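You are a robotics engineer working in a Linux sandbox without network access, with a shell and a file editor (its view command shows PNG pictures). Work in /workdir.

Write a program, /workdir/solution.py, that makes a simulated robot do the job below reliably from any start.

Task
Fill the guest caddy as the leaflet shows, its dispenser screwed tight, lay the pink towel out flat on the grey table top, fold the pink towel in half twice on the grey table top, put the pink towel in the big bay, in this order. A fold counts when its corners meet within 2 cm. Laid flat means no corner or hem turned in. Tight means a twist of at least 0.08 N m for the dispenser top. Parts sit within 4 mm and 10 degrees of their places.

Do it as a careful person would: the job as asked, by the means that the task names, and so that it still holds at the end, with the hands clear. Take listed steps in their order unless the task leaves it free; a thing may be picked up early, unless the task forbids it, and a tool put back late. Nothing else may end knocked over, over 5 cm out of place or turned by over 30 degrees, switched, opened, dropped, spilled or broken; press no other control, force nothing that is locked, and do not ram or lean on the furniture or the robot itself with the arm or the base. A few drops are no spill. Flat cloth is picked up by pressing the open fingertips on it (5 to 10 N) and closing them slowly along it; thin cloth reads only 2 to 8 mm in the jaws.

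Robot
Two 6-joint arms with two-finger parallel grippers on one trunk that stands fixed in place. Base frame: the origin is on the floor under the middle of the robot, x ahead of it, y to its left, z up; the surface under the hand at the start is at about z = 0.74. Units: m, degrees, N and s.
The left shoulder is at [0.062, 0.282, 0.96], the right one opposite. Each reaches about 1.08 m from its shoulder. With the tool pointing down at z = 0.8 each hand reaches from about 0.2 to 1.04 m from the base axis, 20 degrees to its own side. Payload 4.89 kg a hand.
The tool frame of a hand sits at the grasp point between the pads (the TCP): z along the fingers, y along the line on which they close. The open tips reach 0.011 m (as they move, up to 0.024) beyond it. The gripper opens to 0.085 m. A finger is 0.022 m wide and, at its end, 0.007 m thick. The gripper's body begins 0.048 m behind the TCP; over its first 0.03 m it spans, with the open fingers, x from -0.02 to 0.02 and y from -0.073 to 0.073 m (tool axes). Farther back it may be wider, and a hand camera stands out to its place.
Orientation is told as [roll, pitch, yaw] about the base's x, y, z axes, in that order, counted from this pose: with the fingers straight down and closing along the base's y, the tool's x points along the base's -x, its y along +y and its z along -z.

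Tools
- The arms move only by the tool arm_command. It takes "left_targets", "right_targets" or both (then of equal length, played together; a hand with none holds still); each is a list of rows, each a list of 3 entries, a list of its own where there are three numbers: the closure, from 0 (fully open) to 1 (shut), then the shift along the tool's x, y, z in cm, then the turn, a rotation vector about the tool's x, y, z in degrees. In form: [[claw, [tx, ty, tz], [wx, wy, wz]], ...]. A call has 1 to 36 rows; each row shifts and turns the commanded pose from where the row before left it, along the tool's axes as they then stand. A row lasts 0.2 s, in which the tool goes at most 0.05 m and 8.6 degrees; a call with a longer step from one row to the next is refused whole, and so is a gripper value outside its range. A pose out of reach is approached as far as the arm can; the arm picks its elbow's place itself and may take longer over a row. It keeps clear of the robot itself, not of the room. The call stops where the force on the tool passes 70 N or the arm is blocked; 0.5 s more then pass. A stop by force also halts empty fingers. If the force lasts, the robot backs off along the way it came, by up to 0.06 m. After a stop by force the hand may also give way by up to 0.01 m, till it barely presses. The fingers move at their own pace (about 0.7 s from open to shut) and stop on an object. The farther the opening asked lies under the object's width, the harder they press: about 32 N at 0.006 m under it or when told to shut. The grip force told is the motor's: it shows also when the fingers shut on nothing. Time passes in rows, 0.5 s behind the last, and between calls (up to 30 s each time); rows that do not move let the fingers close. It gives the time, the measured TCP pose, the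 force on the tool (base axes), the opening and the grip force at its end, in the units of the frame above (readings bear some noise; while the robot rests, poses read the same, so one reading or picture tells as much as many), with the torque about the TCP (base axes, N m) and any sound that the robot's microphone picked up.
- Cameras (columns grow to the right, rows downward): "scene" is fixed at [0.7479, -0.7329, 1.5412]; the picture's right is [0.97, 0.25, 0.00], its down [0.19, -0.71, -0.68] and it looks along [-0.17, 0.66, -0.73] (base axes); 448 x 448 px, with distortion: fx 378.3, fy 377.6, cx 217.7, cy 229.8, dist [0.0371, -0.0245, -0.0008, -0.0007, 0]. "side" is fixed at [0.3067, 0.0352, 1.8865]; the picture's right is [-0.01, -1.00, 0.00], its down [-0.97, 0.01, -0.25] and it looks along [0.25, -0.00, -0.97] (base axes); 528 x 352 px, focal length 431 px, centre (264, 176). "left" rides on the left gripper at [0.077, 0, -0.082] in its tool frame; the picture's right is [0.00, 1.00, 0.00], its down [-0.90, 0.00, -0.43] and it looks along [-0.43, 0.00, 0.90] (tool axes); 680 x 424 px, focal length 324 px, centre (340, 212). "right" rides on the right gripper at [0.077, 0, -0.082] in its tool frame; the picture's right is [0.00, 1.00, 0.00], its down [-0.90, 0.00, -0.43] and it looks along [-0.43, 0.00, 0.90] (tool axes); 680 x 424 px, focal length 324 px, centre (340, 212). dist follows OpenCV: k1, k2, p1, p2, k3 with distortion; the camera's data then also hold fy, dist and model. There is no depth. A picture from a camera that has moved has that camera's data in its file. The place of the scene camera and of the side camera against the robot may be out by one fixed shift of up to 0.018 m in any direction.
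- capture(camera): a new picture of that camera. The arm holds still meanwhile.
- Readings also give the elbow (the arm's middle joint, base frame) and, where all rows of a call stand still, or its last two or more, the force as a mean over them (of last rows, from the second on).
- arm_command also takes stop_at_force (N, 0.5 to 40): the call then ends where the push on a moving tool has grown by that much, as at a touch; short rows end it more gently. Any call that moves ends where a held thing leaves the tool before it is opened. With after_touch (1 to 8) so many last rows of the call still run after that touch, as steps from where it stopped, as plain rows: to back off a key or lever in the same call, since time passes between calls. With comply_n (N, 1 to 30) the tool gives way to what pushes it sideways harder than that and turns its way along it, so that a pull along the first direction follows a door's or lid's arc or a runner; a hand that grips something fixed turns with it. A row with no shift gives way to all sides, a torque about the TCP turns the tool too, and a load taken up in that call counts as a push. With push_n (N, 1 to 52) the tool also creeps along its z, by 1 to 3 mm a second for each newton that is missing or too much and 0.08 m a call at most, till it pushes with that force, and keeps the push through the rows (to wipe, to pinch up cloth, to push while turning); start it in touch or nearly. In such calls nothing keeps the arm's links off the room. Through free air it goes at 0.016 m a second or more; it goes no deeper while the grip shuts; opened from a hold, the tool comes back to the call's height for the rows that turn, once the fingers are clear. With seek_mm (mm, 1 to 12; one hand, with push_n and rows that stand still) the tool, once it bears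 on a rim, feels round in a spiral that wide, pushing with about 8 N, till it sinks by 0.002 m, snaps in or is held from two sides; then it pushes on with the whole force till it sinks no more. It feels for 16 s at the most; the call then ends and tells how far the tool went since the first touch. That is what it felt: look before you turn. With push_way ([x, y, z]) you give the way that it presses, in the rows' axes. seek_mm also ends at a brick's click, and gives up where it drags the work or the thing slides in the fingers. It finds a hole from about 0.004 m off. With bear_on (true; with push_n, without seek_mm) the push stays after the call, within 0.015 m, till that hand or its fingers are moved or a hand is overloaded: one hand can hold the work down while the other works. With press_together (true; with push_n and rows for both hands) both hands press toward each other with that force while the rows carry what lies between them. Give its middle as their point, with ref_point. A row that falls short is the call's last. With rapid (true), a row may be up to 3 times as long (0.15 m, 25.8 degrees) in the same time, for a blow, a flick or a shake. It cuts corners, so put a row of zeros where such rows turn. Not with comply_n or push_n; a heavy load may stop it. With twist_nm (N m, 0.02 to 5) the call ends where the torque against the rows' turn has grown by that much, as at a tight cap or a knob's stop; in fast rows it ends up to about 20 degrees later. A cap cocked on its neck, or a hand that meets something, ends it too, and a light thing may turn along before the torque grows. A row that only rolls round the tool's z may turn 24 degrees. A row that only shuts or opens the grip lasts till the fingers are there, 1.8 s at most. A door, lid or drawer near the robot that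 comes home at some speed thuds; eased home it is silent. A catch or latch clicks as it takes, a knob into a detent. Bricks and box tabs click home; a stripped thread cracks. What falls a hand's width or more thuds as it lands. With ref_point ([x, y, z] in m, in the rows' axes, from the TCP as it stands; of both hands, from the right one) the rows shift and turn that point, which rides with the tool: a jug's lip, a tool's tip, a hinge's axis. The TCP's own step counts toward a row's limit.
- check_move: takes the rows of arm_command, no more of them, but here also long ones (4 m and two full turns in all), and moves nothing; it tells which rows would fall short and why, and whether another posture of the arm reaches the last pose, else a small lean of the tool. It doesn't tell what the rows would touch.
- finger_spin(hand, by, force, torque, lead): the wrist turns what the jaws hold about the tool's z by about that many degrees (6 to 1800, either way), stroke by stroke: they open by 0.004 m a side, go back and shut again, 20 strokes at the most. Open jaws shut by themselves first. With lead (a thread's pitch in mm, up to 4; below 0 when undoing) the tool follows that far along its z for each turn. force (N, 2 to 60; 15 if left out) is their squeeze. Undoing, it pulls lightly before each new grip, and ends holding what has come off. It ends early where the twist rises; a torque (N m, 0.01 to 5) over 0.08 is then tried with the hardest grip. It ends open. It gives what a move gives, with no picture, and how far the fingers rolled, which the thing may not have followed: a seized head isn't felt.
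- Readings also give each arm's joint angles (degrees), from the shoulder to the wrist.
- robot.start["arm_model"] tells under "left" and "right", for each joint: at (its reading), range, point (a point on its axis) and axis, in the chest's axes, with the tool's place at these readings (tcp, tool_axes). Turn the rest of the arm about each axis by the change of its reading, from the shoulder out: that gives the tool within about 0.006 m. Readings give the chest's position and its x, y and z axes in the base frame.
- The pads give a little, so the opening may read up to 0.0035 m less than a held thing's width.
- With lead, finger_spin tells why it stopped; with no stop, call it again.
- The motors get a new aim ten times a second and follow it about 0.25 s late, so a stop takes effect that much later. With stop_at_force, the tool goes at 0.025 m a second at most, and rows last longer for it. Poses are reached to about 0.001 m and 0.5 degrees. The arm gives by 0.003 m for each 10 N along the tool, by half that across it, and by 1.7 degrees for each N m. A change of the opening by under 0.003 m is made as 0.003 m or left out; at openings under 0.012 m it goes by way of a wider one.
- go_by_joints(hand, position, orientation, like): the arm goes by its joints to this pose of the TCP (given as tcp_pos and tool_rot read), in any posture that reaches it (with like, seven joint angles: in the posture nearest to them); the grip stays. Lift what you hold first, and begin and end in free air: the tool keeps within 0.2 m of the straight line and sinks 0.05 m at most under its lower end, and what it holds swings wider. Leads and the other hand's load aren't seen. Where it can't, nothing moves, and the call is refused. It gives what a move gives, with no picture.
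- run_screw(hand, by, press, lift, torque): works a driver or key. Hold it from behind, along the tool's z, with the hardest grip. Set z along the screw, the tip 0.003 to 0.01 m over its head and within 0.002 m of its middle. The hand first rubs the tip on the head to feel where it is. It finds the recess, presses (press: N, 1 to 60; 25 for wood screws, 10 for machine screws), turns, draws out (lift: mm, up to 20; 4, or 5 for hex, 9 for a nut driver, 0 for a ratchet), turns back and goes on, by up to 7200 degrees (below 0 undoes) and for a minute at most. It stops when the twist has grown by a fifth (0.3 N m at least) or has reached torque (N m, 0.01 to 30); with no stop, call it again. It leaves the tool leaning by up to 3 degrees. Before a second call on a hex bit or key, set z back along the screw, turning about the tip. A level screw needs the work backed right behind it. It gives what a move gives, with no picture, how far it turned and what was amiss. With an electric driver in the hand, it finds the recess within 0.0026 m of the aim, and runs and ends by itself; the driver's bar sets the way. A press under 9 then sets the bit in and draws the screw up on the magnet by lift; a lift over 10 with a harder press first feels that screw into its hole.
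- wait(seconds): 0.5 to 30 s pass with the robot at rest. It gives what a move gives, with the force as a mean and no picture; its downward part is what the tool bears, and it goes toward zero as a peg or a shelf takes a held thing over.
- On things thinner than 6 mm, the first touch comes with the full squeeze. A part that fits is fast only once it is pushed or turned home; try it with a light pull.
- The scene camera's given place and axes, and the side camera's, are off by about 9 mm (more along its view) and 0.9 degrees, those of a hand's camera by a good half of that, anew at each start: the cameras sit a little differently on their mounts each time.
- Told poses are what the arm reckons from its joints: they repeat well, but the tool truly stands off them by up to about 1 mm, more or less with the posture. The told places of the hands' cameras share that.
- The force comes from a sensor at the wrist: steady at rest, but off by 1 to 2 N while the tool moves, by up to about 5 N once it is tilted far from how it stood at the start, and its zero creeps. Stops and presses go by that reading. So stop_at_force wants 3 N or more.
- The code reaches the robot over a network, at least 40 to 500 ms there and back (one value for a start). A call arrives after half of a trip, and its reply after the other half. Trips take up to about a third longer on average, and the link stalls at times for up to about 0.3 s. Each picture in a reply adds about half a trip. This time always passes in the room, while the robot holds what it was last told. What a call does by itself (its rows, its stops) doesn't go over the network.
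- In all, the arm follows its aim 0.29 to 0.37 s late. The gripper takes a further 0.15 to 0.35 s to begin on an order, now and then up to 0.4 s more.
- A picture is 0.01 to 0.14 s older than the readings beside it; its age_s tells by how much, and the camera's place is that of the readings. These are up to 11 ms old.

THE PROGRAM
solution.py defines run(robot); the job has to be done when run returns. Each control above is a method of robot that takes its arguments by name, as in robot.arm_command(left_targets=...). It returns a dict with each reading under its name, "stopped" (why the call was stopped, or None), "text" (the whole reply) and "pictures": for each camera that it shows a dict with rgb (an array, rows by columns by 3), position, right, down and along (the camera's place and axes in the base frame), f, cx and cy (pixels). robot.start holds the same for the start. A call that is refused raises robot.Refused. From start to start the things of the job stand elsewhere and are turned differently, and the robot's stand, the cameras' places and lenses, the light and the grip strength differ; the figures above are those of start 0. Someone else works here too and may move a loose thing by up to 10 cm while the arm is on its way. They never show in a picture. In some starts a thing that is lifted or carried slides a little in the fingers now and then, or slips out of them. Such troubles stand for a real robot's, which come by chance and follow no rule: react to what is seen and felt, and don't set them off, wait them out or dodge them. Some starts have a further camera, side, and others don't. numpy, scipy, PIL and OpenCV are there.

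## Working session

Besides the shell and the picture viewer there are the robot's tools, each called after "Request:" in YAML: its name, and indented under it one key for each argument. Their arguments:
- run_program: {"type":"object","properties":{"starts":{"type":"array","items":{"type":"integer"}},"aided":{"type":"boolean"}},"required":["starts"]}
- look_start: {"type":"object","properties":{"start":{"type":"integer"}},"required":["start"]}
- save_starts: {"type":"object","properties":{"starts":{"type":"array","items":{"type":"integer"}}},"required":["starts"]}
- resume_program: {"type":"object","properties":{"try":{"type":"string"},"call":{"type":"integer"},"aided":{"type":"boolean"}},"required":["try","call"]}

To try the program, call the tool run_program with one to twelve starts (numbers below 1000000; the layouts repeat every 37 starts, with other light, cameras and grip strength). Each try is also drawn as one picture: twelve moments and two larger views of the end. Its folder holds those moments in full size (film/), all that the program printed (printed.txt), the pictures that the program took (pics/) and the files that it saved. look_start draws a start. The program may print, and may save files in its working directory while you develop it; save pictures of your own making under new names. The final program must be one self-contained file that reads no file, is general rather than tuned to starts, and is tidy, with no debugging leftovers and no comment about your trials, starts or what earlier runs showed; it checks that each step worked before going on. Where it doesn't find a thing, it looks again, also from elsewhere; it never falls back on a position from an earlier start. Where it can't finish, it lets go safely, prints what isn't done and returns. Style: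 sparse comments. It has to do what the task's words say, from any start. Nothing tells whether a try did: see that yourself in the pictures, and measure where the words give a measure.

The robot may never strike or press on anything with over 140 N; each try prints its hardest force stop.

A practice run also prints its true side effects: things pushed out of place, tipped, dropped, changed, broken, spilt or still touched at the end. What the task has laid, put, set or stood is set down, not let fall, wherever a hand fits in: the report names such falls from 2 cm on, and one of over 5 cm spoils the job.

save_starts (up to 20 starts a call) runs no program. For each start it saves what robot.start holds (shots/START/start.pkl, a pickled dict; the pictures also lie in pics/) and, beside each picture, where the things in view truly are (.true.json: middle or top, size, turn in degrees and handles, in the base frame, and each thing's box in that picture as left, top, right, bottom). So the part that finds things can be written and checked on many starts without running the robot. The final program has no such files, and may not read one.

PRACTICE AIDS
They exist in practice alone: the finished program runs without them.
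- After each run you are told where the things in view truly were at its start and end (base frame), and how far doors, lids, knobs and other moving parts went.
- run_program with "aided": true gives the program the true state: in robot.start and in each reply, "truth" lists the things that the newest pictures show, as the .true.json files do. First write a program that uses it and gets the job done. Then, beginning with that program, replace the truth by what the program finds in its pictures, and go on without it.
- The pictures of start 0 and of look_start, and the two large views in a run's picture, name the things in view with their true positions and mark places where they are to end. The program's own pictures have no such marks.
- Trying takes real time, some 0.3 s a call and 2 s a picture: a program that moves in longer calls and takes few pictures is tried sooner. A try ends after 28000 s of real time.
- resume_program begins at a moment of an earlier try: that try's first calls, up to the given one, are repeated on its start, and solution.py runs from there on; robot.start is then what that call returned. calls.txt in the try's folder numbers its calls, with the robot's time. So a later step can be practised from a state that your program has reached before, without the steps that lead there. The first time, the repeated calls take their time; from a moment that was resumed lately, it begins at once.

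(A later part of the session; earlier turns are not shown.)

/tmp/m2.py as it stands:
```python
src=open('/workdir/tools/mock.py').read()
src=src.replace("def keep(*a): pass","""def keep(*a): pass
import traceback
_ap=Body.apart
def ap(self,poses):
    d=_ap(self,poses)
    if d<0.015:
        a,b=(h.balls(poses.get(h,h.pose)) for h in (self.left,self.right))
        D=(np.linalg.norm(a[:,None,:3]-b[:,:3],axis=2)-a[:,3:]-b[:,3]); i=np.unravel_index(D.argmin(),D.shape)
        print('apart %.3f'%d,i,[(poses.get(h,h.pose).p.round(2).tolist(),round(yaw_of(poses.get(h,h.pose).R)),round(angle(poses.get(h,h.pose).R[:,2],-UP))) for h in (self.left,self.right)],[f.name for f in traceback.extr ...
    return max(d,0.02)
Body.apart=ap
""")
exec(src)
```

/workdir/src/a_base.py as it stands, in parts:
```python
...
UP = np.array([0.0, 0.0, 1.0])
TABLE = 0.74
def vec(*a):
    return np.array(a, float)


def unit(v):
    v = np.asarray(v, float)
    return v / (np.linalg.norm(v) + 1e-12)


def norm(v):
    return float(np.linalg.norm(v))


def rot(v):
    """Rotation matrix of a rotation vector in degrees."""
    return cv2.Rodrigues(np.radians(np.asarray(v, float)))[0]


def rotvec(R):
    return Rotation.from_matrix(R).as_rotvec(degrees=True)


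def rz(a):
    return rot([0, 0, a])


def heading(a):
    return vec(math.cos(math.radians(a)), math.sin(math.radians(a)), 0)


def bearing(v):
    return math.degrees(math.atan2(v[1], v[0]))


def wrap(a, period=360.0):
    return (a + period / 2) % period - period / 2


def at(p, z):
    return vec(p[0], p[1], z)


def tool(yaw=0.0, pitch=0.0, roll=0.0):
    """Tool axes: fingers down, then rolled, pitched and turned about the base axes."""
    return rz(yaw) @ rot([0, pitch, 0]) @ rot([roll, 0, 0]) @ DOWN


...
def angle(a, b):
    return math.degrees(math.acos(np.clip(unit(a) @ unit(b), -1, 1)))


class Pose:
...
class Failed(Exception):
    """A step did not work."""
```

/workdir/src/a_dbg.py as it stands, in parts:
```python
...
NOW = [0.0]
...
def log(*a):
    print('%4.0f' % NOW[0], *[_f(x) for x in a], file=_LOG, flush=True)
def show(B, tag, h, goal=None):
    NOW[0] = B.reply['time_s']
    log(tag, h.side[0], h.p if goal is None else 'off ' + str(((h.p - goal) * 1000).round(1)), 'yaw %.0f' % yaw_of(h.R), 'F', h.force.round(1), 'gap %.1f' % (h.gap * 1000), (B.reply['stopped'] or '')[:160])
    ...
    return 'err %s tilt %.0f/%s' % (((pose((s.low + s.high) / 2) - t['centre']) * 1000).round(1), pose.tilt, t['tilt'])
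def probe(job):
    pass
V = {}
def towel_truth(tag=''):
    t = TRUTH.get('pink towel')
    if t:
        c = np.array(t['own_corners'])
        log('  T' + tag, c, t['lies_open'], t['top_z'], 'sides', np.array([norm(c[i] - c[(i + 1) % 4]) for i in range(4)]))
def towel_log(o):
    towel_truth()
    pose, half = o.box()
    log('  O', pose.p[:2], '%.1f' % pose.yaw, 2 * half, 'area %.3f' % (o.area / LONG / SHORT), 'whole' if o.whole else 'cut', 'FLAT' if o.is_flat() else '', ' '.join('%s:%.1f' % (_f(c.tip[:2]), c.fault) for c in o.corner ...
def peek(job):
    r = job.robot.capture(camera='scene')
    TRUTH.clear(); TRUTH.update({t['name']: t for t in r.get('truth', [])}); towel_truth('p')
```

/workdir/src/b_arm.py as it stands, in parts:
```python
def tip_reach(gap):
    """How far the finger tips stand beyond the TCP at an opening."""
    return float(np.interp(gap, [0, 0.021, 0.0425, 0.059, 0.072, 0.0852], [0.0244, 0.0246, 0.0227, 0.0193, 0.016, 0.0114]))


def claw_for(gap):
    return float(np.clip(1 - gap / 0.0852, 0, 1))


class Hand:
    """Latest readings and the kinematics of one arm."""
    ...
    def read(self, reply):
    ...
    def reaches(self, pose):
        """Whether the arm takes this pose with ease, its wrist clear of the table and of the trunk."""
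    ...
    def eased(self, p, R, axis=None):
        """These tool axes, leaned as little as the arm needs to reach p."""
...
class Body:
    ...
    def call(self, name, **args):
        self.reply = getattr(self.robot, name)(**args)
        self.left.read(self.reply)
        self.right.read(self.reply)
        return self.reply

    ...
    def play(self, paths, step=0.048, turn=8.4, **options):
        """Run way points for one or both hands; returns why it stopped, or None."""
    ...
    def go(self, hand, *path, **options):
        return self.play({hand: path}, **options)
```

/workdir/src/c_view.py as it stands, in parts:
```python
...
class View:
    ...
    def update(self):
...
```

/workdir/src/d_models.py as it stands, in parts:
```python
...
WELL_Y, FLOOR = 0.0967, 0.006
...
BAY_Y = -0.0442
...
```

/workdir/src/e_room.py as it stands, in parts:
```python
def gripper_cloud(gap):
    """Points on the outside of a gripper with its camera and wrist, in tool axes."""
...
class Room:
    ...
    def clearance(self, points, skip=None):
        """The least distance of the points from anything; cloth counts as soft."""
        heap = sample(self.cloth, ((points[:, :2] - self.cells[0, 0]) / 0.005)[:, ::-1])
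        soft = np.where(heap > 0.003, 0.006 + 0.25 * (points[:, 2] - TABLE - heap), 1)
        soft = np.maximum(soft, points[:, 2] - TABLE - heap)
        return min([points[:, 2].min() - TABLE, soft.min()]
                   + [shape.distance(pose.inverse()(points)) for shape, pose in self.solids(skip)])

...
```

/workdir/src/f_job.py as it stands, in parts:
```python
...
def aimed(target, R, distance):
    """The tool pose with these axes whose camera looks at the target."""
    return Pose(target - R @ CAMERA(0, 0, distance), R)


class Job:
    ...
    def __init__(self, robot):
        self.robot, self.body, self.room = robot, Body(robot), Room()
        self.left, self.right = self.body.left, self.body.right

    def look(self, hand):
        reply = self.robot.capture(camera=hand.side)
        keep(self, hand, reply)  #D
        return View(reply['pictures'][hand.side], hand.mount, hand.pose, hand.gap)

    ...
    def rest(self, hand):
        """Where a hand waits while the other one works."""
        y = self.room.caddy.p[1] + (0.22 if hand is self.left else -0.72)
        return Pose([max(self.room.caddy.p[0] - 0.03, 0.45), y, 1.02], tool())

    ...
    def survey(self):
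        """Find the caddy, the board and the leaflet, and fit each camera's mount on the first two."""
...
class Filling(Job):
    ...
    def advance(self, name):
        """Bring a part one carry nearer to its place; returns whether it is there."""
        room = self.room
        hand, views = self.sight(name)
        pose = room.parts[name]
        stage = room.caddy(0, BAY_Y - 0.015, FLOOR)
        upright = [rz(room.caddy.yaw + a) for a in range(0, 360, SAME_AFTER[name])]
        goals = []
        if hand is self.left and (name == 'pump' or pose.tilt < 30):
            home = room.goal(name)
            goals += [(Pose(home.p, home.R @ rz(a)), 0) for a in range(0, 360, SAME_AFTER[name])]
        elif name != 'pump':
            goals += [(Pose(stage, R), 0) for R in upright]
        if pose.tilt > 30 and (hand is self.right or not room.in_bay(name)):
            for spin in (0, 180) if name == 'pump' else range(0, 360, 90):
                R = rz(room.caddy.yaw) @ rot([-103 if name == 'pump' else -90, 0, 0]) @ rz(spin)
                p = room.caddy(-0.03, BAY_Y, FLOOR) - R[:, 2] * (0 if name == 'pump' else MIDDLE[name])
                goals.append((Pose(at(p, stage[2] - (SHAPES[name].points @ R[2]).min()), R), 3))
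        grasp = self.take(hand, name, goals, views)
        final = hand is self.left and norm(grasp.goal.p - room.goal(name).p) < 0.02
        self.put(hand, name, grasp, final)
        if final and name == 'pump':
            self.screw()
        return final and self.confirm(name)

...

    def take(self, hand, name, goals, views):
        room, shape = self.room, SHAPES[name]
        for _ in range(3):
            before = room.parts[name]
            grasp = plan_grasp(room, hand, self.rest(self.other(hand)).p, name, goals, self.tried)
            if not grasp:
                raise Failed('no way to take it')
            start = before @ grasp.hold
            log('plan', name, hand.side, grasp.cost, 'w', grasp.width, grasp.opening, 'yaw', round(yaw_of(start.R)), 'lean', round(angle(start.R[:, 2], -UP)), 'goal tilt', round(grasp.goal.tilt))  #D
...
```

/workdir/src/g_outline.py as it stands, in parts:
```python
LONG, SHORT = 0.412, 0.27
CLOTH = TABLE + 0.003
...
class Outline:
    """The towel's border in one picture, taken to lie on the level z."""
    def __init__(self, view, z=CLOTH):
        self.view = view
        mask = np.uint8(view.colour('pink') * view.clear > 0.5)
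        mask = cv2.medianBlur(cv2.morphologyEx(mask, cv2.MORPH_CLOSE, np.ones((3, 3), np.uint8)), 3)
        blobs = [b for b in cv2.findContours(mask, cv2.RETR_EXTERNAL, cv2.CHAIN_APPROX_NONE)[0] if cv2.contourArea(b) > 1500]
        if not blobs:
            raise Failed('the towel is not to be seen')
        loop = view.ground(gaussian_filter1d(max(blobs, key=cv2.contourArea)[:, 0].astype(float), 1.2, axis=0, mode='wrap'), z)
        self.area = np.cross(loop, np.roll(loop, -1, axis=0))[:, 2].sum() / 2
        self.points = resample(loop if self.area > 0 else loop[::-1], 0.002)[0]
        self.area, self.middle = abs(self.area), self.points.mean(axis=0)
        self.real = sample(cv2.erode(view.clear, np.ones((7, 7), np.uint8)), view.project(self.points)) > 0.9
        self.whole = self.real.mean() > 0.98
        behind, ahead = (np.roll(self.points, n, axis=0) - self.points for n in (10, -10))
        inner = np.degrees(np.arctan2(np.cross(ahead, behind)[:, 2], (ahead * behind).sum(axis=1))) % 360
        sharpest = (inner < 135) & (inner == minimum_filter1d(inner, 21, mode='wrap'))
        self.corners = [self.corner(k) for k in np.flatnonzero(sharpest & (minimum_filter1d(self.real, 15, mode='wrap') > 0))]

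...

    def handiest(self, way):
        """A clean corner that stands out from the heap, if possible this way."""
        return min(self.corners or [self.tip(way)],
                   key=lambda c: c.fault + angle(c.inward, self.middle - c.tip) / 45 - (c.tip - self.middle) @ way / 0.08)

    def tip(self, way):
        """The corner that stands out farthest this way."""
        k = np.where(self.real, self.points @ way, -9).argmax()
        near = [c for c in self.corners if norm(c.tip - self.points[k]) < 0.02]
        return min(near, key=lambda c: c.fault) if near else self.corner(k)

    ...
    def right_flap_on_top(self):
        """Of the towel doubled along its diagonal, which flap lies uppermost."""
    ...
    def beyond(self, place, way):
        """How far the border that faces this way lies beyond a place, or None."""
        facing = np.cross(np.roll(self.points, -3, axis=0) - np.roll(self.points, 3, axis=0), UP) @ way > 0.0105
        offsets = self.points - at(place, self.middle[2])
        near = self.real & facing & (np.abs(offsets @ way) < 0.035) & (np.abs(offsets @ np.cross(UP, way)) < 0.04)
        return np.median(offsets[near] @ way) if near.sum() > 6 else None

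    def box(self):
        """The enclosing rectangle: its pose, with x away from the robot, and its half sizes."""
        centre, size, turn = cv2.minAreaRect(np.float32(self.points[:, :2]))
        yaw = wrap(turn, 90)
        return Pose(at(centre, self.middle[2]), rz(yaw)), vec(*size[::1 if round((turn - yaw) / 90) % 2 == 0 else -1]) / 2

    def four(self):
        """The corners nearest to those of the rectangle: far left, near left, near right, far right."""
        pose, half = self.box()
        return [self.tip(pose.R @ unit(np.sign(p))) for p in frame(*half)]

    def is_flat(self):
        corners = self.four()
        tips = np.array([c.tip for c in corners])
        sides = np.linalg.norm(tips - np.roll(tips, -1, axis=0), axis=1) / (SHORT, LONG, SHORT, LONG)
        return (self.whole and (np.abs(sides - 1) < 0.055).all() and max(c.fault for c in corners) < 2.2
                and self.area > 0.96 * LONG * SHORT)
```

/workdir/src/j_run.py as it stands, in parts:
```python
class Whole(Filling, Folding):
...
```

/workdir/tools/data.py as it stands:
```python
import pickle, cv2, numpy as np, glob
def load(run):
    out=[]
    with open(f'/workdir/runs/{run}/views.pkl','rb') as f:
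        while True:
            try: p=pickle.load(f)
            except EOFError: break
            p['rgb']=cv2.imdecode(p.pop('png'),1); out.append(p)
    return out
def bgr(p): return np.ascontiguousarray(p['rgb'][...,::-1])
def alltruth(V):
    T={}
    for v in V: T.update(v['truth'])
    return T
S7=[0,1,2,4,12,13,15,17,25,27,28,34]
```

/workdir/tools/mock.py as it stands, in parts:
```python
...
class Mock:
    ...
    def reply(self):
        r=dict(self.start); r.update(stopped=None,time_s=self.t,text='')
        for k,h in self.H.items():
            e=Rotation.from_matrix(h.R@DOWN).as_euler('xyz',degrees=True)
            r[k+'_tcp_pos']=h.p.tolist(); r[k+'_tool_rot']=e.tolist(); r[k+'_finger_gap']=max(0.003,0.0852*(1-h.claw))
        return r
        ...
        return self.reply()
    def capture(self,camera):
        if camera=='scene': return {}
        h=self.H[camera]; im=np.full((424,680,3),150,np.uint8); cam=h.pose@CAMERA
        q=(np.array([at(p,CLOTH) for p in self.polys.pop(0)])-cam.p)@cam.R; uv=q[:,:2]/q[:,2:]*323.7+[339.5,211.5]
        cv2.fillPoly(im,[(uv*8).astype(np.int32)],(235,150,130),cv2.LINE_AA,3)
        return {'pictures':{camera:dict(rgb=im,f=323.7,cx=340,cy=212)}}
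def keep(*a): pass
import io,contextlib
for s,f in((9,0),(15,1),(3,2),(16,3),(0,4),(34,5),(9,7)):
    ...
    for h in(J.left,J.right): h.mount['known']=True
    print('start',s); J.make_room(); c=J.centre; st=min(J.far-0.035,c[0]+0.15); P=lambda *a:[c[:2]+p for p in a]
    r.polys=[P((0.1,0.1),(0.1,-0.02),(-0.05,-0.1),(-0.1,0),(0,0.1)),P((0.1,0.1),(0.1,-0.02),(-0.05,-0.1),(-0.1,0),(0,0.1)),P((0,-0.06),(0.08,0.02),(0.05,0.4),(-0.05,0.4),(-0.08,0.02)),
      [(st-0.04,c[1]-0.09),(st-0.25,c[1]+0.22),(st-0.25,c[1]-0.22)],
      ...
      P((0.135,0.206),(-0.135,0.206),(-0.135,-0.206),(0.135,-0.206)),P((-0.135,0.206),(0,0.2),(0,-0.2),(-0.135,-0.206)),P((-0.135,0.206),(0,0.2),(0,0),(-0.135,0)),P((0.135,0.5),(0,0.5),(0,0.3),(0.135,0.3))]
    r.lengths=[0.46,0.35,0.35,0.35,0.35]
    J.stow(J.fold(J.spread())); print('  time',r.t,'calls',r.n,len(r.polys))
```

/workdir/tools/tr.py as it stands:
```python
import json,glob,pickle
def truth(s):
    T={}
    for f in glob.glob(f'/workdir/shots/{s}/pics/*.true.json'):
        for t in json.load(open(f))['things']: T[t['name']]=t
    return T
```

View /workdir/v/m.png

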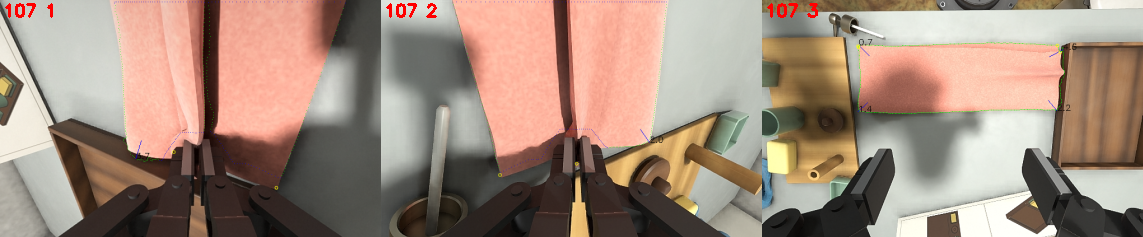

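```bash
cd /workdir; cat > src/h_towel.py <<'E'


AWAY, LEFT = vec(1, 0, 0), vec(0, 1, 0)
HANG, ZONE = 0.228, 0.47


def closing(y):
    """Tool axes that close along y and point down as far as they can."""
    y = unit(y)
    z = unit(y * y[2] - UP)
    return np.c_[np.cross(y, z), y, z]


class Bite:
    """Where to pinch: the outer finger at an offset from a corner, closing inward; later, the cloth leaves the jaws another way."""

    def __init__(self, corner, later, inward=None, offset=0, opening=0.042, layers=1, tilt=3, anchored=False):
        self.tip, self.inward, self.later = corner.tip, corner.inward if inward is None else inward, later
        self.offset, self.opening, self.layers, self.tilt, self.anchored = offset, opening, layers, tilt, anchored

    def side(self, hand):
        return 1 if abs(wrap(bearing(self.later) - 90 - 8 * hand.sign)) < 90 else -1

    def pose(self, hand):
        tips = at(self.tip + self.offset + self.inward * self.opening / 2, TABLE + 0.0035 * self.layers + 0.006)
        R = hand.eased(tips + 0.02 * UP, closing((self.inward + UP * math.radians(self.tilt)) * self.side(hand)), self.inward)
        return Pose(tips - R[:, 2] * tip_reach(self.opening), R)


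class Handling(Job):
    """Looking at, pinching and carrying cloth."""

    def carry(self, *stations, step=0.04):
        """Take hands through stations, each {hand: (finger tips, way that the cloth leaves the jaws)}."""
        paths, last = {h: [] for h in stations[0]}, {h: h.pose for h in stations[0]}
        for station in stations:
            goals = {}
            for h, (tips, way) in station.items():
                R = h.eased(tips + 0.024 * UP, closing(way * h.cloth))
                goals[h] = Pose(tips - R[:, 2] * tip_reach(0), R)
            shares = (0.5, 1) if max(norm(rotvec(last[h].R.T @ q.R)) for h, q in goals.items()) > 40 else (1,)
            for h, q in goals.items():
                paths[h] += [(s.p, s.R) for s in h.sweep(last[h], q, shares)]
            last = goals
        stop = self.body.play(paths, step=step)
        for h in paths: show(self.body, 'carry', h, last[h].p)  #D
        if stop or min(h.gap for h in paths) < 0.001:
            raise Failed(f'the towel was lost or caught ({stop})')

    def tips(self, hand):
        return hand.pose(0, 0, tip_reach(hand.gap))

    def holds(self, hand):
        return hand.claw > 0.99 and hand.gap > 0.001

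    def hover(self, goals):
        """Take hands to poses through the free air over the table; an idle hand makes way."""
        for h in self.hands:
            if h not in goals and not self.holds(h) and norm(h.p - self.rest(h).p) > 0.02:
                goals[h] = (self.rest(h), 0.0)
        paths = {}
        for h, (goal, claw) in goals.items():
            level = max(min(h.p[2], goal.p[2]), TABLE + (0.14 if norm((goal.p - h.p)[:2]) > 0.06 else 0))
            if max(h.p[1], goal.p[1]) > self.room.caddy.p[1] - 0.02:
                level = max(level, TABLE + 0.23)
            way = h.sweep(h.pose, goal, (0, 0.5, 1))
            paths[h] = [(at(q.p, max(q.p[2], level)), q.R, claw) for q in way] + [(goal.p, goal.R)]
        stop = self.body.play(paths) if paths else None
        if stop:
            raise Failed(f'the arm stopped on its way ({stop})')

    def outline(self, hand, target, distance, z=CLOTH):
        """Look down on the towel; the target appears just above the fingers."""
        pose = aimed(at(target, TABLE) + 0.21 * distance * AWAY, tool(0, 16), distance)
        self.hover({hand: (Pose(pose.p, hand.eased(pose.p, pose.R)), 0.0)})
        outline = Outline(self.look(hand), z)
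        towel_log(outline)  #D
        return outline

    def can_pinch(self, hand, bite):
        try:
            cloud = bite.pose(hand)(gripper_cloud(bite.opening))
        except Failed:
            return False
        return self.room.clearance(cloud[cloud[:, 2] > TABLE + 0.02]) > 0.002

    def pinch(self, bites):
        """Press the open finger tips on the cloth and close them along it; returns the hands that missed."""
        starts = {h: b.pose(h) for h, b in bites.items()}
        claws = {h: claw_for(b.opening) for h, b in bites.items()}
        press = 7 if max(b.layers for b in bites.values()) == 1 else 10
        self.hover({h: (q + 0.03 * UP, claws[h]) for h, q in starts.items()})
        stop = self.body.play({h: [(q.p + 0.008 * UP,), (q.p,)] for h, q in starts.items()}, step=0.012)
        stop = stop or self.body.play({h: [(None,)] * 6 for h in bites}, push_n=press)
        shares = np.r_[np.linspace(0, 1, round(max(b.opening for b in bites.values()) / 0.005) + 1)[1:], 1, 1]
        stop = stop or self.body.play({h: [(h.p + b.inward * b.anchored * t * b.opening / 2, None, claw_for((1 - t) * b.opening)) for t in shares]
                                       for h, b in bites.items()}, push_n=press)
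        for h, b in bites.items():
            h.cloth = b.side(h)
            show(self.body, 'pinch %.0f %.0f %d' % (b.opening * 1000, 1000 * np.sum(b.offset * b.inward), b.tilt), h, starts[h].p)  #D
        missed = [h for h, b in bites.items() if stop or not 0.0007 + 0.0015 * b.layers < h.gap < 0.01 + 0.005 * b.layers]
        if missed:
            self.release({h: 0 * UP for h in missed}, bites[missed[0]].opening)
        return missed

    def take(self, bites):
        """Pinch up the cloth; a hand that misses looks again and bites wider."""
        for _ in range(4):
            bites = {h: bites[h] for h in self.pinch(bites)}
            if not bites:
                return
            for h, b in bites.items():
                corners = self.outline(h, b.tip + 0.04 * AWAY, 0.28).corners
                b.tip = min([c.tip for c in corners if norm(c.tip - b.tip) < 0.04] or [b.tip], key=lambda p: norm(p - b.tip))
                b.opening, b.offset = min(b.opening + 0.007, 0.08), b.offset + 0.003 * b.inward
        raise Failed('the cloth could not be pinched')

    def release(self, ways, opening=0.03, sweep=((0.01, 0.006), (0.025, 0.025), (0.025, 0.07))):
        """Open and brush off along these ways; the sweep lists how far and how high."""
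        self.body.play({h: [(None, None, claw_for(opening))] * 5 + [(h.p + d * way + z * UP,) for d, z in sweep]
                        for h, way in ways.items()}, step=0.015)

    def drop(self):
        """Set down whatever part of the towel is still held."""
        held = [h for h in self.hands if self.holds(h)]
        self.hover({})
        if held:
            places = {h: self.centre + 0.11 * h.sign * LEFT for h in held}
            self.carry(*[{h: (at(p, z), -h.sign * LEFT) for h, p in places.items()} for z in (max(self.tips(held[0])[2], TABLE + 0.1), TABLE + 0.03)])
            self.release({h: 0 * UP for h in held})

    def nudge(self, hand, face, way, shift):
        """Slide a thing along by pushing on its face with the flanks of both fingers."""
        p = face - 0.011 * way + (0.003 + tip_reach(0.085)) * UP
        R = hand.eased(p, tool(bearing(way) % 180), AWAY)
        self.hover({hand: (Pose(p - 0.008 * way + 0.04 * UP, R), 0.0)})
        self.body.go(hand, (p - 0.008 * way,), step=0.014)
        self.body.go(hand, (p + shift * way,), step=0.005, stop_at_force=25)
        show(self.body, 'nudge', hand)  #D
        moved = (hand.p - p) @ way * way
        self.body.go(hand, (hand.p - 0.006 * way,), (hand.p - 0.006 * way + 0.06 * UP,))
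        return moved

    def free_band(self):
        """The levels y between which the table is free of the board and the caddy."""
        return self.room.board(0, 0.085, 0)[1], self.room.caddy(vec(-1, 1)[:, None] * (0.13, 0, 0) - (0, 0.14, 0))[:, 1].min()

    def ease_caddy(self):
        """Where the towel would be cramped, slide the empty caddy aside a little."""
        room, (low, high) = self.room, self.free_band()
        shift = min(ZONE - 0.03 - high + low, 0.035)
        if shift > 0.008:
            room.caddy += self.nudge(self.left, room.caddy(0, 0.0446, FLOOR + 0.005), room.caddy.R[:, 1], shift)

    def make_room(self):
        """Slide the board aside a little and mark out where the towel is to lie."""
        room, (low, high) = self.room, self.free_band()
        shift = min(ZONE - high + low, 0.04)
        if shift > 0.008:
            room.board = Pose(room.board.p + self.nudge(self.right, room.board(0, 0.085, 0), -room.caddy.R[:, 1], shift), room.caddy.R)
        low, high = self.free_band()
        self.near, self.far = room.caddy.p[0] - 0.18, room.caddy.p[0] + 0.15
        if room.leaflet:
            foot = room.leaflet(np.linspace(-0.21, 0.21, 15)[:, None] * LEFT)
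            self.far = min(foot[foot[:, 1] < high + 0.02, 0], default=self.far)
        x = min(self.far - SHORT / 2 - 0.03, max(0.49, (self.near + self.far) / 2))
        self.centre = vec(x, min(max((low + high) / 2, high - ZONE / 2), high - LONG / 2 - 0.016), TABLE)
        log('zone', self.near, self.far, low, high, self.centre, shift)  #D


class Spreading(Handling):
    """Laying the towel out flat."""

    def stretch(self):
        """Draw the hands apart till the cloth between them is taut; returns its length."""
        n = min(34, int((0.49 - norm(self.tips(self.left) - self.tips(self.right))) / 0.007))
        rows = {h.side + '_targets': [[1.0, (h.R.T @ LEFT * h.sign * d).tolist(), [0, 0, 0]] for d in [0.35] * max(n, 1) + [-0.4]] for h in self.hands}
        self.body.call('arm_command', **rows, stop_at_force=3.5, after_touch=1)
        if min(h.gap for h in self.hands) < 0.001:
            raise Failed('the towel slipped')
        return norm(self.tips(self.left) - self.tips(self.right))

    def lift(self, x, z, ways):
        """Raise the two held corners side by side and pull the cloth between them taut."""
        apart = np.clip(norm(self.tips(self.left) - self.tips(self.right)), 0.25, 0.4)
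        self.carry({h: (self.tips(h) + 0.05 * UP - h.sign * 0.005 * LEFT, h.R[:, 1] * h.cloth) for h in self.hands},
                   {h: (vec(x, self.centre[1] + h.sign * apart / 2, z), way) for h, way in zip(self.hands, ways)})
        return self.stretch()

    def drape(self, start, end, hang, ways, low):
        """Lay the hanging cloth down so that it trails from the level x = start to the hands at x = end."""
        s = np.sign(end - start)
        path = [(start, hang + 0.02), (start + s * 0.035, hang - 0.015), (end - s * 0.4 * hang, 0.45 * hang + low),
                (end - s * 0.035, 0.02 + low), (end - s * 0.01, low + 0.002), (end, low)]
        self.carry(*[{h: (vec(x, self.tips(h)[1], TABLE + z), way) for h, way in zip(self.hands, ways)} for x, z in path], step=0.025)

    def lay_edge(self, s):
        """With the corners of a long edge in the hands, lift the towel and lay it out; s = 1 lays away from the robot."""
        ways = [unit(vec(-s, -h.sign, 0)) for h in self.hands]
        start = np.clip(self.centre[0] - s * (SHORT / 2 + 0.07), max(self.near - 0.03, 0.25), self.far + 0.015)
        length = self.lift(start, TABLE + HANG + 0.05, ways)
        log('edge length', length)  #D
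        peek(self)  #D
        self.drape(start, self.centre[0] + s * (SHORT / 2 - 0.035), HANG, ways, V['low'])
        self.release({h: -V['brush'] * way for h, way in zip(self.hands, ways)}, V['free'])

    def bite(self, corner, later):
        return Bite(corner, later, offset=V['edge'] * corner.inward, opening=V['open'], tilt=V['tilt'], anchored=V['anchor'])

    def let_corner_go(self, hand):
        way = -hand.sign * LEFT
        self.carry({hand: (at(self.tips(hand), TABLE + 0.012) + 0.015 * way, way)})
        self.release({hand: -0.3 * way})

    def first_corner(self, heap):
        """Pinch a corner that stands out from the heap, with whichever hand suits; returns that hand."""
        options = [(heap.awkwardness(c, heading(55 * h.sign)) + 1.5 * (h is self.right) + sum(1.5 for p in self.bitten if norm(p - c.tip) < 0.03), h, c)
                   for h in self.hands for c in heap.corners + [heap.tip(heading(a)) for a in range(0, 360, 60)]]
        for _, hand, corner in sorted(options, key=lambda o: o[0]):
            bite = Bite(corner, -hand.sign * LEFT, opening=V['open0'], offset=V['edge0'] * corner.inward, tilt=V['tilt0'])
            if self.can_pinch(hand, bite):
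                self.bitten.append(corner.tip)
                self.take({hand: bite})
                return hand
        raise Failed('no corner is within reach')

    def trail(self, hand):
        """Hang the towel from the held corner and drag it till a clean corner trails behind; returns that."""
        way, c = -hand.sign * LEFT, self.centre
        for turn in (0, 45, -45):
            self.hover({})
            self.carry({hand: (self.tips(hand) + 0.03 * UP, hand.R[:, 1] * hand.cloth)}, {hand: (self.tips(hand) + 0.1 * UP, hand.R[:, 1] * hand.cloth)},
                       {hand: (c + 0.15 * way + 0.51 * UP, rz(turn) @ way)})
            if turn:
                beat = (hand.R.T @ (7.5 * UP - 6 * way))
                self.body.call('arm_command', **{hand.side + '_targets': [[1.0, (beat * s).tolist(), [0, 0, 0]] for s in (1, -1, 0) * 3 + (0,)]}, rapid=True)
            self.carry(*[{hand: (c + way * d + z * UP, rz(turn) @ way)} for d, z in ((0.13, 0.46), (0.07, 0.41), (-0.1, 0.34), (-0.27, 0.27))])
            outline = self.outline(self.other(hand), c + 0.06 * way, 0.36)
            last = outline.tip(way)
            corners = [q for q in outline.corners if (last.tip - q.tip) @ way < 0.09 and (q.tip - self.tips(hand)) @ way > 0.21]
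            corner = min(corners + [last], key=lambda q: q.fault + (last.tip - q.tip) @ way / 0.2 + angle(q.inward, -way) / 200)
            log('trailing', corner.tip, corner.fault, norm(corner.tip - self.tips(hand)))  #D
            if corner.fault < 1.15:
                break
        return corner

    def open_out(self, heap):
        """From any corner: get hold of a long edge, if need be by way of a diagonal, and lay that out."""
        hand, c, ways = self.first_corner(heap), self.centre, (-LEFT, LEFT)
        start = min(self.far - 0.035, c[0] + 0.15)
        for _ in range(2):
            other, corner = self.other(hand), self.trail(hand)
            self.take({other: self.bite(corner, hand.sign * LEFT)})
            s = np.sign(np.cross(self.tips(hand) - corner.tip, corner.inward)[2]) * hand.sign
            length = self.lift(c[0], TABLE + 0.28, ways)
            log('diagonal', length, s)  #D
            peek(self)  #D
            if 0.335 < length < 0.405:
                return self.lay_edge(s)
            self.drape(start, start - 0.25, 0.21, ways, 0.03)
            if length > 0.4:
                return self.take_flap(vec(start - 0.11, c[1], 0))
            self.let_corner_go(hand)
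            hand = other
        raise Failed('no long edge was found')

    def take_flap(self, flaps):
        """Of the towel doubled along its diagonal, take the upper flap by its long edge and lay it out."""
        hand = self.left
        self.let_corner_go(hand)
        outline = self.outline(hand, flaps + 0.05 * LEFT, 0.36)
        if outline.right_flap_on_top():
            log('right flap')  #D
            self.take({hand: self.bite(self.outline(hand, flaps + (-0.06, 0.16, 0), 0.3).tip(heading(115)), unit(vec(-1, -1, 0)))})
            hand = self.right
            self.let_corner_go(hand)
            outline = self.outline(hand, flaps - 0.05 * LEFT, 0.33)
        self.take({hand: self.bite(outline.tip(heading(18 * hand.sign)), unit(vec(-1, -hand.sign, 0)))})
        self.lay_edge(1)

    def take_long_edge(self, outline):
        """Pinch two corners that bound a long edge, if there are such; returns which way to lay it, or 0."""
        pairs = []
        for a in outline.corners:
            for b in outline.corners:
                along = a.tip - b.tip
                if along[1] > 0.25 and abs(norm(along) - LONG) < 0.025 and max(a.fault, b.fault) < (2.2 if outline.share > 0.75 else 1.2):
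                    off = abs(angle(a.inward, -along) - 45) + abs(angle(b.inward, along) - 45)
                    if off < 35 and np.cross(along, a.inward)[2] * np.cross(along, b.inward)[2] > 0:
                        pairs.append((a.fault + b.fault + off / 20 + abs(norm(along) - LONG) / 0.01 + 0.5 * a.inward[0], a, b))
        for _, a, b in sorted(pairs, key=lambda p: p[0]):
            s = np.sign(np.cross(a.tip - b.tip, a.inward)[2])
            bites = {h: self.bite(c, vec(-s, -h.sign, 0)) for h, c in zip(self.hands, (a, b))}
            if all(self.can_pinch(h, b) for h, b in bites.items()):
                self.take(bites)
                return s
        return 0

    def lies_well(self, outline):
        low, high = self.free_band()
        return (outline.is_flat() and abs(outline.box()[0].yaw) < 15 and abs(outline.middle[0] - self.centre[0]) < 0.06
                and low - 0.008 < outline.points[:, 1].min() and outline.points[:, 1].max() < high + 0.002)

    def spread(self):
        """Work on the towel till it lies flat; returns its outline."""
        self.bitten = []
        for _ in range(14):
            try:
                outline = self.outline(self.right, self.centre, 0.52)
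                if self.lies_well(outline):
                    return outline
                if NOW[0] > V.get('limit', 1e9): break  #D
                s = outline.share > 0.6 and self.take_long_edge(outline)
                self.lay_edge(s) if s else self.open_out(outline)
            except Failed as trouble:
                print(f'towel: {trouble}')
                log('FAILED', trouble)  #D
                self.drop()
        raise Failed('the towel could not be laid flat')
E
cat > src/i_fold.py <<'E'


class Folding(Spreading):
    """Folding the towel and putting it away."""

    def fold_over(self, spans, layers, P):
        """Pinch an edge and lay it on the opposite one; spans are {hand: (corner, corner opposite, offset from them)}."""
        ways = {h: unit(b.tip - a.tip) for h, (a, b, _) in spans.items()}
        bites = {h: Bite(a, ways[h], ways[h], offset + P['edge'] * ways[h], P['open'], layers, 0, True) for h, (a, _, offset) in spans.items()}
        self.take(bites)
        peek(self)  #D
        low = TABLE + 0.003 * layers
        starts = {h: at(self.tips(h) - P['tug'] * ways[h], low) for h in spans}
        edges = {h: b.tip + offset - P['tug'] * ways[h] for h, (_, b, offset) in spans.items()}

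        def arc(*angles):
            ends = {h: at(edges[h] - (b.offset @ ways[h] + b.opening + P['short']) * ways[h], low + P['high']) for h, b in bites.items()}
            height = P['arch'] * np.mean([norm(ends[h] - starts[h]) for h in spans])
            return [{h: (p + (ends[h] - p) * t + height * math.sin(a) * UP, ways[h] - UP * math.tan(math.radians(P['lean'] * t))) for h, p in starts.items()}
                    for a in np.radians(angles) for t in [(1 - math.cos(a)) / 2]]

        self.carry({h: (self.tips(h) + 0.008 * UP, ways[h]) for h in spans}, *arc(8, 25, 45, 70, 90), step=0.015)
        for h in spans:
            off = Outline(self.look(h), low).beyond(edges[h], ways[h])
            edges[h] = edges[h] + (off or 0) * ways[h]
            towel_truth('mid'); log('off', off, edges[h])  #D
        self.carry(*arc(120, 150, 180), step=0.015)
        for h in spans: self.look(h); towel_truth('end'); log('tips', self.tips(h))  #D
        self.release(ways, P['free'], P['sweep'])

    def fold(self, flat):
        far_left, near_left, near_right, far_right = flat.four()
        inset = unit(near_left.tip - near_right.tip) * 0.018
        self.fold_over({self.left: (far_left, near_left, -inset), self.right: (far_right, near_right, inset)}, 1, V['f1'])
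        return self.outline(self.right, flat.middle - 0.03 * AWAY, 0.4, CLOTH + 0.003)

    def fold_again(self, strip):
        _, near_left, near_right, _ = strip.four()
        self.fold_over({self.right: (near_right, near_left, np.cross(unit(near_left.tip - near_right.tip), UP) * V['near'])}, 2, V['f2'])
        return self.outline(self.left, strip.middle + (0.03, 0.1, 0), 0.3, CLOTH + 0.006)

    def stow(self, packet):
        """Lift the packet by its back and lay it lengthwise into the bay."""
        hand, room, (pose, half), P = self.left, self.room, packet.box(), V['f3']
        corner, way = packet.four()[2], pose.R[:, 1]
        bite = Bite(corner, way, way, pose(0, P['edge'] - half[1], 0) - corner.tip, P['open'], 4, P['tilt'], True)
        self.take({hand: bite})
        peek(self)  #D
        start, end, turned = self.tips(hand), pose(0, half[1], 0), -room.caddy.R[:, 0]
        hang = (end - start) @ way
        high, foot = TABLE + hang + 0.065, room.caddy(-half[1], BAY_Y, FLOOR)
        self.carry(*[{hand: (at(start + d * hang * way, TABLE + 0.01 + z * hang), way)} for d, z in ((0.03, 0.2), (0.25, 0.6), (0.7, 0.95))],
                   {hand: (at(end - 0.02 * way, high), way)}, step=0.02)
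        self.carry({hand: (at(foot - 0.02 * turned, high), turned)}, step=0.03)
        peek(self)  #D
        self.carry(*[{hand: (foot - turned * d + z * UP, turned)} for d, z in
                     ((0.02, hang + 0.025), (0.035, hang), (0.45 * hang, 0.72 * hang), (0.8 * hang, 0.36 * hang), (hang, 0.012))], step=0.015)
        self.release({hand: -turned}, 0.04)
        self.outline(hand, room.caddy(0.07, BAY_Y - 0.03, 0), 0.36, CLOTH + 0.012)
E
python - <<'E'
s=open('src/g_outline.py').read()
i=s.index('    def handiest('); j=s.index('    def tip(')
s=s[:i]+'''    def awkwardness(self, corner, way):
        """Low for a clean corner that stands out from the heap, if possible this way."""
        return corner.fault + angle(corner.inward, self.middle - corner.tip) / 45 - (corner.tip - self.middle) @ way / 0.08

'''+s[j:]
s=s.replace("self.area, self.middle = abs(self.area), self.points.mean(axis=0)","self.share, self.middle = abs(area) / (LONG * SHORT), self.points.mean(axis=0)")
s=s.replace("self.area = np.cross","area = np.cross").replace("loop if self.area > 0","loop if area > 0")
s=s.replace("""(np.abs(sides - 1) < 0.055).all() and max(c.fault for c in corners) < 2.2
                and self.area > 0.96 * LONG * SHORT)""","""(np.abs(sides - 1) < 0.045).all() and max(c.fault for c in corners) < 2.2 and self.share > 0.99)""")
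open('src/g_outline.py','w').write(s)
s=open('src/a_dbg.py').read().replace("(o.area / LONG / SHORT)","o.share")
s=s.replace("def probe(job):\n    pass\n","")
open('src/a_dbg.py','w').write(s)
s=open('src/f_job.py').read()
s=s.replace("self.left, self.right = self.body.left, self.body.right","self.hands = self.left, self.right = self.body.left, self.body.right")
s=s.replace("    def look(self, hand):","        keep_start(robot)  #D\n\n    def look(self, hand):",1).replace("self.body.right\n\n        keep_start","self.body.right\n        keep_start")
s=s.replace("def take(self, hand, name, goals, views)","def pick(self, hand, name, goals, views)").replace("self.take(hand, name, goals, views)","self.pick(hand, name, goals, views)")
open('src/f_job.py','w').write(s)
open('src/a_dbg.py','a').write('''def keep_start(robot):
    pickle.dump({k: v for k, v in robot.start.items() if k not in ('pictures', 'truth', 'text')}, open('start.pkl', 'wb'))
''')
E
cat > src/x_towel.py <<'E'

STARTS = {0.4156: 17, 0.6687: 54, 0.6346: 91, 0.6242: 128, 0.6366: 165, 0.6336: 202, 0.6166: 16, 0.6458: 53, 0.4121: 90, 0.5361: 33, 0.5704: 70, 0.543: 107}
def run(robot):
    job = Whole(robot)
    s = STARTS.get(round(robot.start['right_tcp_pos'][0], 4), 16); k = list(STARTS.values()).index(s)
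    variant(k)
    log(s, V)
    job.survey()
    job.room.cloth[:] = 0
    try:
        job.ease_caddy()
        job.make_room()
        job.stow(job.fold_again(job.fold(job.spread())))
    except Failed as e:
        log('END', e)
def variant(k):
    long = [(0.02, 0.003), (0.05, 0.01), (0.06, 0.06)]
    V.update(limit=230, open0=(0.042, 0.048)[k % 2], edge0=(0, 0.005)[k // 2 % 2], tilt0=3,
             open=(0.042, 0.05)[k // 2 % 2], edge=(0, 0.006, 0.003)[k % 3], tilt=(3, 0, 1)[k % 3], anchor=k // 6,
             low=(0.006, 0.022)[k % 2], brush=(0.5, 0.3)[k % 2], free=(0.03, 0.04)[k // 4 % 2], near=(0.055, 0.065)[k % 2],
             f1=dict(edge=0.008, open=(0.04, 0.048)[k % 2], tug=0.01, short=0.01, arch=0.42, high=0.012, lean=30, free=0.026, sweep=long),
             f2=dict(edge=0.01, open=(0.052, 0.06)[k // 2 % 2], tug=0.012, short=-0.006, arch=0.38, high=0.016, lean=(0, 22)[k % 2], free=0.034,
                     sweep=[[(0.01, 0.006), (0.025, 0.025), (0.025, 0.07)], [(0.02, 0.006), (0.04, 0.02), (0.045, 0.07)]][k // 4 % 2]),
             f3=dict(open=0.055, edge=0, tilt=6))
E
sed -i 's/J.stow(J.fold(J.spread()))/J.stow(J.fold_again(J.fold(J.spread())))/; s/J.make_room();/J.ease_caddy(); J.make_room();/' tools/mock.py; grep -n "area" tools/*.py | head; cat tools/dev.py
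```

```text
import sys; sys.path.insert(0,'/workdir/tools')
from data import *; from mont import montage; import time
import glob as _g, os; os.chdir('/workdir')
for _file in sorted(_g.glob("/workdir/src/[a-w]_*.py")): exec(compile(open(_file).read(),_file,"exec"))
def mkviews(V,mounts=None):
    mounts=mounts or {s:{'fix':Pose([0,0,0]),'known':False} for s in('left','right')}
    out=[]
    for p in V:
        if 'tool' not in p: continue
        v=View(p,mounts[p['cam']],Pose(p['tool'][0],p['tool'][1]),p['tool'][2]); v.raw=p; v.tag=p['tag']; v.cam=p['cam']; out.append(v)
    return out,mounts
def draw(v,items,s=2,centre=None,r=90,matches=False):
    im=bgr(v.raw).copy(); im[v.clear==0]=im[v.clear==0]//2+np.uint8([60,0,0])
    im=cv2.resize(im,None,fx=s,fy=s,interpolation=cv2.INTER_CUBIC)
    for sh,po in items:
        P,uv,n,k=sh.edges(v,po)
        for u,kk in zip(uv,k): cv2.circle(im,tuple(((u+0.5)*s*8-4).astype(int)),8,(0,0,255) if kk==2 else (255,0,0),-1,cv2.LINE_AA,3)
    if centre is not None:
        u=(v.project(centre)+.5)*s; im=cv2.getRectSubPix(im,(2*r*s,2*r*s),(float(u[0]),float(u[1])))
    return im
def fitdims(make,d0,cases,reaches=(3,2,2),free=None):
    """cases: list of (pose, views); make(d)->Shape; estimates dims with poses fixed"""
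    d=np.array(d0,float)
    for reach in reaches:
        sh=make(d); Js=[];rs=[];ws=[]
        alts=[make(d+0.0002*e) for e in np.eye(len(d))]
        for po,views in cases:
            for v in views:
                m=match_edges(sh,po,v,reach)
                if not m: continue
                P,uv,n,k=sh.edges(v,po); J=[]
                for a in alts:
                    P2,uv2,n2,k2=a.edges(v,po)
                    if len(P2)==0: J.append(np.zeros(len(P))); continue
                    D=np.linalg.norm(P[:,None]-P2[None],axis=2)+(k[:,None]!=k2[None])*1+(n@n2.T<0.95)*1; j=D.argmin(1)
                    J.append(np.clip(((uv2[j]-uv)*(n+n2[j])/2).sum(1)*(D.min(1)<sh.spacing),-1,1))
                Js.append(np.array(J).T); rs.append(m[4]); ws.append(m[3])
        J=np.vstack(Js); r=np.concatenate(rs); w0=np.concatenate(ws); dx=np.zeros(len(d))
        for _ in range(6):
            w=w0/(1+((r-J@dx)/(0.4*reach))**2)**2
            dx=np.linalg.solve(J.T@(J*w[:,None])+0.05*np.eye(len(d)),J.T@(w*r))
        d=d+dx*0.0002
    return d
def cal7(s,tags=None):
    MM=pickle.load(open('/workdir/v/mounts7.pkl','rb'))[s]
    M={k:{'fix':Pose(m[0],m[1]),'known':True,'grey':m[2]} for k,m in MM.items()}
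    raw=load(f'007_start{s}'); T=alltruth(raw)
    return mkviews([p for p in raw if tags is None or p['tag'] in tags],M)[0],T
NAMES={'bottle':'square dispenser bottle','jar':'round guest jar','lid':'wooden jar lid','holder':'oblong soap holder','soap':'yellow guest soap','pump':'dispenser top','board':'guest set board'}

def views8(run):
    out=[]; M={}
    for p in load(run):
        m={'fix':Pose(p['fix'][0],p['fix'][1]),'known':True}
        if p['fix'][2] is not None: m['grey']=p['fix'][2]
        M[p['cam']]=M.get(p['cam']) or m
        if norm(p['fix'][0])>0 and norm(M[p['cam']]['fix'].p)==0: M[p['cam']]['fix']=m['fix']
        out.append(p)
    return mkviews(out,M)[0]
def room_of(v):
    r=Room(); P={k:Pose(*q) for k,q in v.raw['parts'].items()}
    r.caddy,r.board,r.leaflet=(P.pop(k,None) for k in('caddy','board','leaflet')); r.parts=P; return r
```

```bash
cd /workdir; python - <<'E'
s=open('tools/mock.py').read()
s=s.replace("self.polys.pop(0)","self.poly()")
s=s.replace("    def capture(self,camera):","""    def poly(self):
        import traceback
        names=[f.name for f in traceback.extract_stack()]
        for n in names[::-1]:
            if n in self.polys:
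                p=self.polys[n]; return p.pop(0) if len(p)>1 else p[0]
    def capture(self,camera):""")
i=s.index("    r.polys=[P(");j=s.index("    r.lengths")
s=s[:i]+"""    flat=P((0.135,0.206),(-0.135,0.206),(-0.135,-0.206),(0.135,-0.206)); strip=P((-0.135,0.206),(0,0.2),(0,-0.2),(-0.135,-0.206))
    r.polys=dict(spread=[P((0.1,0.1),(0.1,-0.02),(-0.05,-0.1),(-0.1,0),(0,0.1)),P((0.135,0.206),(-0.05,0.2),(-0.135,0.1),(-0.135,-0.206),(0.135,-0.206)) if f%2 else P((-0.135,0.206),(0.05,0.2),(0.135,0.1),(0.135,-0.206),(-0.135,-0.206)),flat],
      trail=[P((0,-0.06),(0.08,0.02),(0.05,0.4),(-0.05,0.4),(-0.08,0.02))],
      take_flap=[[(st-0.07,c[1]-0.08),(st-0.25,c[1]-0.23),(st-0.25,c[1]+0.23),(st-0.07,c[1]+0.08),(st-0.13,c[1])]],
      fold_over=[flat],fold=[strip],fold_again=[P((-0.135,0.206),(0,0.2),(0,0),(-0.135,0))],stow=[P((0.135,0.5),(0,0.5),(0,0.3),(0.135,0.3))])
    Outline.right_flap_on_top=lambda s: f%3==0
"""+s[j:]
s=s.replace("def keep(*a): pass","def keep(*a): pass\ndef keep_start(*a): pass")
open('tools/mock.py','w').write(s)
E
python /tmp/m2.py 2>&1 | cut -c1-230 | head -60
```

```text
start 9
  call 58 [('right', 'reach', (0.35, -0.35, 0.84), -90)] 1
  call 59 [('right', 'reach', (0.25, -0.34, 0.84), -88), ('right', 'reach', (0.26, -0.34, 0.79), -88), ('right', 'reach', (0.26, -0.34, 0.8), -88)] 8
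Traceback (most recent call last):
  File "/tmp/m2.py", line 14, in <module>
    exec(src)
    ~~~~^^^^^
  File "<string>", line 69, in <module>
  File "/workdir/src/i_fold.py", line 39, in fold_again
    self.fold_over({self.right: (near_right, near_left, np.cross(unit(near_left.tip - near_right.tip), UP) * V['near'])}, 2, V['f2'])
    ~~~~~~~~~~~~~~^^^^^^^^^^^^^^^^^^^^^^^^^^^^^^^^^^^^^^^^^^^^^^^^^^^^^^^^^^^^^^^^^^^^^^^^^^^^^^^^^^^^^^^^^^^^^^^^^^^^^^^^^^^^^^^^^^^
  File "/workdir/src/i_fold.py", line 10, in fold_over
    self.take(bites)
    ~~~~~~~~~^^^^^^^
  File "/workdir/src/h_towel.py", line 116, in take
    raise Failed('the cloth could not be pinched')
Failed: the cloth could not be pinched
```

```bash
cd /workdir; sed -i "s/max(0.003,0.0852\*(1-h.claw))/max(0.008,0.0852*(1-h.claw))/; s/^for s,f in((9,0).*/for s,f in eval(sys.argv[1]):/" tools/mock.py; sed -i "s/print('start',s); J.ease_caddy(); J.make_room();/J.ease_caddy(); J.make_room(); print('start',s,J.centre.round(3),round(J.near,3),round(J.far,3),np.round(J.free_band(),3));/" tools/mock.py; python /tmp/m2.py "[(s,s) for s in range(37)]" 2>&1 | grep -v "  time" | cut -c1-150 | head -90
```

```text
start 0 [ 0.542 -0.16   0.74 ] 0.315 0.769 [-0.395  0.075]
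  call 59 [('right', 'reach', (0.39, -0.35, 0.84), -90), ('right', 'reach', (0.4, -0.35, 0.79), -90), ('right', 'reach', (0.4, -0.35, 0.8), -90)] 9
  call 60 [('right', 'reach', (0.39, -0.35, 0.85), -90), ('right', 'reach', (0.39, -0.35, 0.87), -90), ('right', 'reach', (0.39, -0.35, 0.88), -90)] 4
start 1 [ 0.509 -0.16   0.74 ] 0.315 0.704 [-0.395  0.075]
  call 50 [('right', 'reach', (0.44, -0.35, 0.81), -90)] 1
  call 51 [('right', 'reach', (0.37, -0.35, 0.84), -89), ('right', 'reach', (0.38, -0.35, 0.79), -89), ('right', 'reach', (0.38, -0.35, 0.8), -89)] 7
  call 52 [('right', 'reach', (0.37, -0.35, 0.85), -89), ('right', 'reach', (0.37, -0.35, 0.87), -89)] 2
Traceback (most recent call last):
  File "/tmp/m2.py", line 14, in <module>
    exec(src)
    ~~~~^^^^^
  File "<string>", line 59, in <module>
KeyError: 'caddy leaflet'
```

```bash
cd /workdir; python - <<'E' 2>&1 | tail -45
exec(open('/workdir/tools/dev.py').read())
from tr import truth
rows=[]
for s in range(37):
    T=truth(s); c=T['guest caddy']['centre']; t=T.get('caddy leaflet')
    if not t: print(s,'no leaflet',c); continue
    L=Pose(at(t['centre'],.74),rz(t['yaw']+90))@Pose([-.0965,0,0]); foot=L(np.linspace(-0.21,0.21,15)[:,None]*LEFT)
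    high=c[1]-0.14+0.02
    far=foot[foot[:,1]<high+0.02,0].min()
    rows.append((round(far,3),s,c[0],c[1],round(c[0]-0.19,3),round(t['yaw']+90)))
print(*sorted(rows)[:22],sep='\n')
st=pickle.load(open('shots/9/start.pkl','rb')); h=Hand('right',st)
print(h.limits.tolist())
for y in (-0.30,-0.35,-0.4):
  for yaw in (-90,90,0):
    print(y,yaw,[next((x for x in np.arange(0.2,0.6,0.01).round(2) if h.reaches(Pose(vec(x,y,0.75)-(rot([0,l,0])@tool(yaw))[:,2]*0.024,rot([0,l,0])@tool(yaw)))),None) for l in (-30,-15,0,15,30)])
E
```

```text
2 no leaflet [0.545, 0.23, 0.755]
17 no leaflet [0.495, 0.18, 0.755]
20 no leaflet [0.495, 0.18, 0.755]
30 no leaflet [0.545, 0.23, 0.755]
Traceback (most recent call last):
  File "<stdin>", line 5, in <module>
KeyError: 'guest caddy'
```

```bash
cd /workdir; python - <<'E' 2>&1 | tail -45
exec(open('/workdir/tools/dev.py').read())
from tr import truth
rows=[]
for s in range(37):
    T=truth(s); t=T.get('caddy leaflet')
    if not t or 'guest caddy' not in T: continue
    c=T['guest caddy']['centre']
    L=Pose(at(t['centre'],.74),rz(t['yaw']+90))@Pose([-.0965,0,0]); foot=L(np.linspace(-0.21,0.21,15)[:,None]*LEFT)
    high=c[1]-0.14+0.02
    far=foot[foot[:,1]<high+0.02,0].min()
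    rows.append((float(round(far,3)),s,c[0],c[1],round(c[0]-0.19,3),round(t['yaw']+90)))
print(*sorted(rows)[:16],sep='\n')
st=pickle.load(open('shots/9/start.pkl','rb')); h=Hand('right',st)
print(h.limits.tolist())
for y in (-0.30,-0.35,-0.4):
  for yaw in (-90,90,0):
    print(y,yaw,[next((float(x) for x in np.arange(0.2,0.6,0.01).round(2) if h.reaches(Pose(vec(x,y,0.75)-(rot([0,l,0])@tool(yaw))[:,2]*0.024,rot([0,l,0])@tool(yaw)))),None) for l in (-30,-15,0,15,30)])
E
```

```text
(0.553, 9, 0.395, 0.18, 0.205, -12)
(0.56, 28, 0.395, 0.18, 0.205, -18)
(0.624, 14, 0.395, 0.18, 0.205, -1)
(0.634, 12, 0.395, 0.23, 0.205, -6)
(0.641, 16, 0.445, 0.18, 0.255, 2)
(0.642, 23, 0.445, 0.23, 0.255, 12)
(0.648, 25, 0.445, 0.23, 0.255, 3)
(0.652, 26, 0.445, 0.18, 0.255, 5)
(0.655, 34, 0.395, 0.18, 0.205, -5)
(0.661, 13, 0.445, 0.23, 0.255, -15)
(0.667, 3, 0.445, 0.28, 0.255, 6)
(0.669, 21, 0.495, 0.18, 0.305, 13)
(0.682, 10, 0.495, 0.18, 0.305, -2)
(0.69, 4, 0.445, 0.23, 0.255, -2)
(0.694, 6, 0.495, 0.28, 0.305, 11)
(0.696, 18, 0.495, 0.28, 0.305, -3)
[[-170.0, 170.0], [-95.0, 112.0], [2.0, 164.0], [-66.0, 273.0], [-170.0, 170.0], [-175.0, 175.0]]
-0.3 -90 [0.45, 0.39, 0.32, 0.24, 0.21]
-0.3 90 [0.45, 0.39, 0.32, 0.24, 0.21]
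-0.3 0 [0.45, 0.4, 0.32, 0.24, 0.21]
-0.35 -90 [0.47, 0.41, 0.34, 0.26, 0.21]
-0.35 90 [0.47, 0.41, 0.34, 0.26, 0.21]
-0.35 0 [0.47, 0.41, 0.34, 0.26, 0.21]
-0.4 -90 [0.48, 0.42, 0.35, 0.27, 0.21]
-0.4 90 [0.48, 0.42, 0.35, 0.27, 0.21]
-0.4 0 [0.48, 0.42, 0.35, 0.27, 0.21]
```

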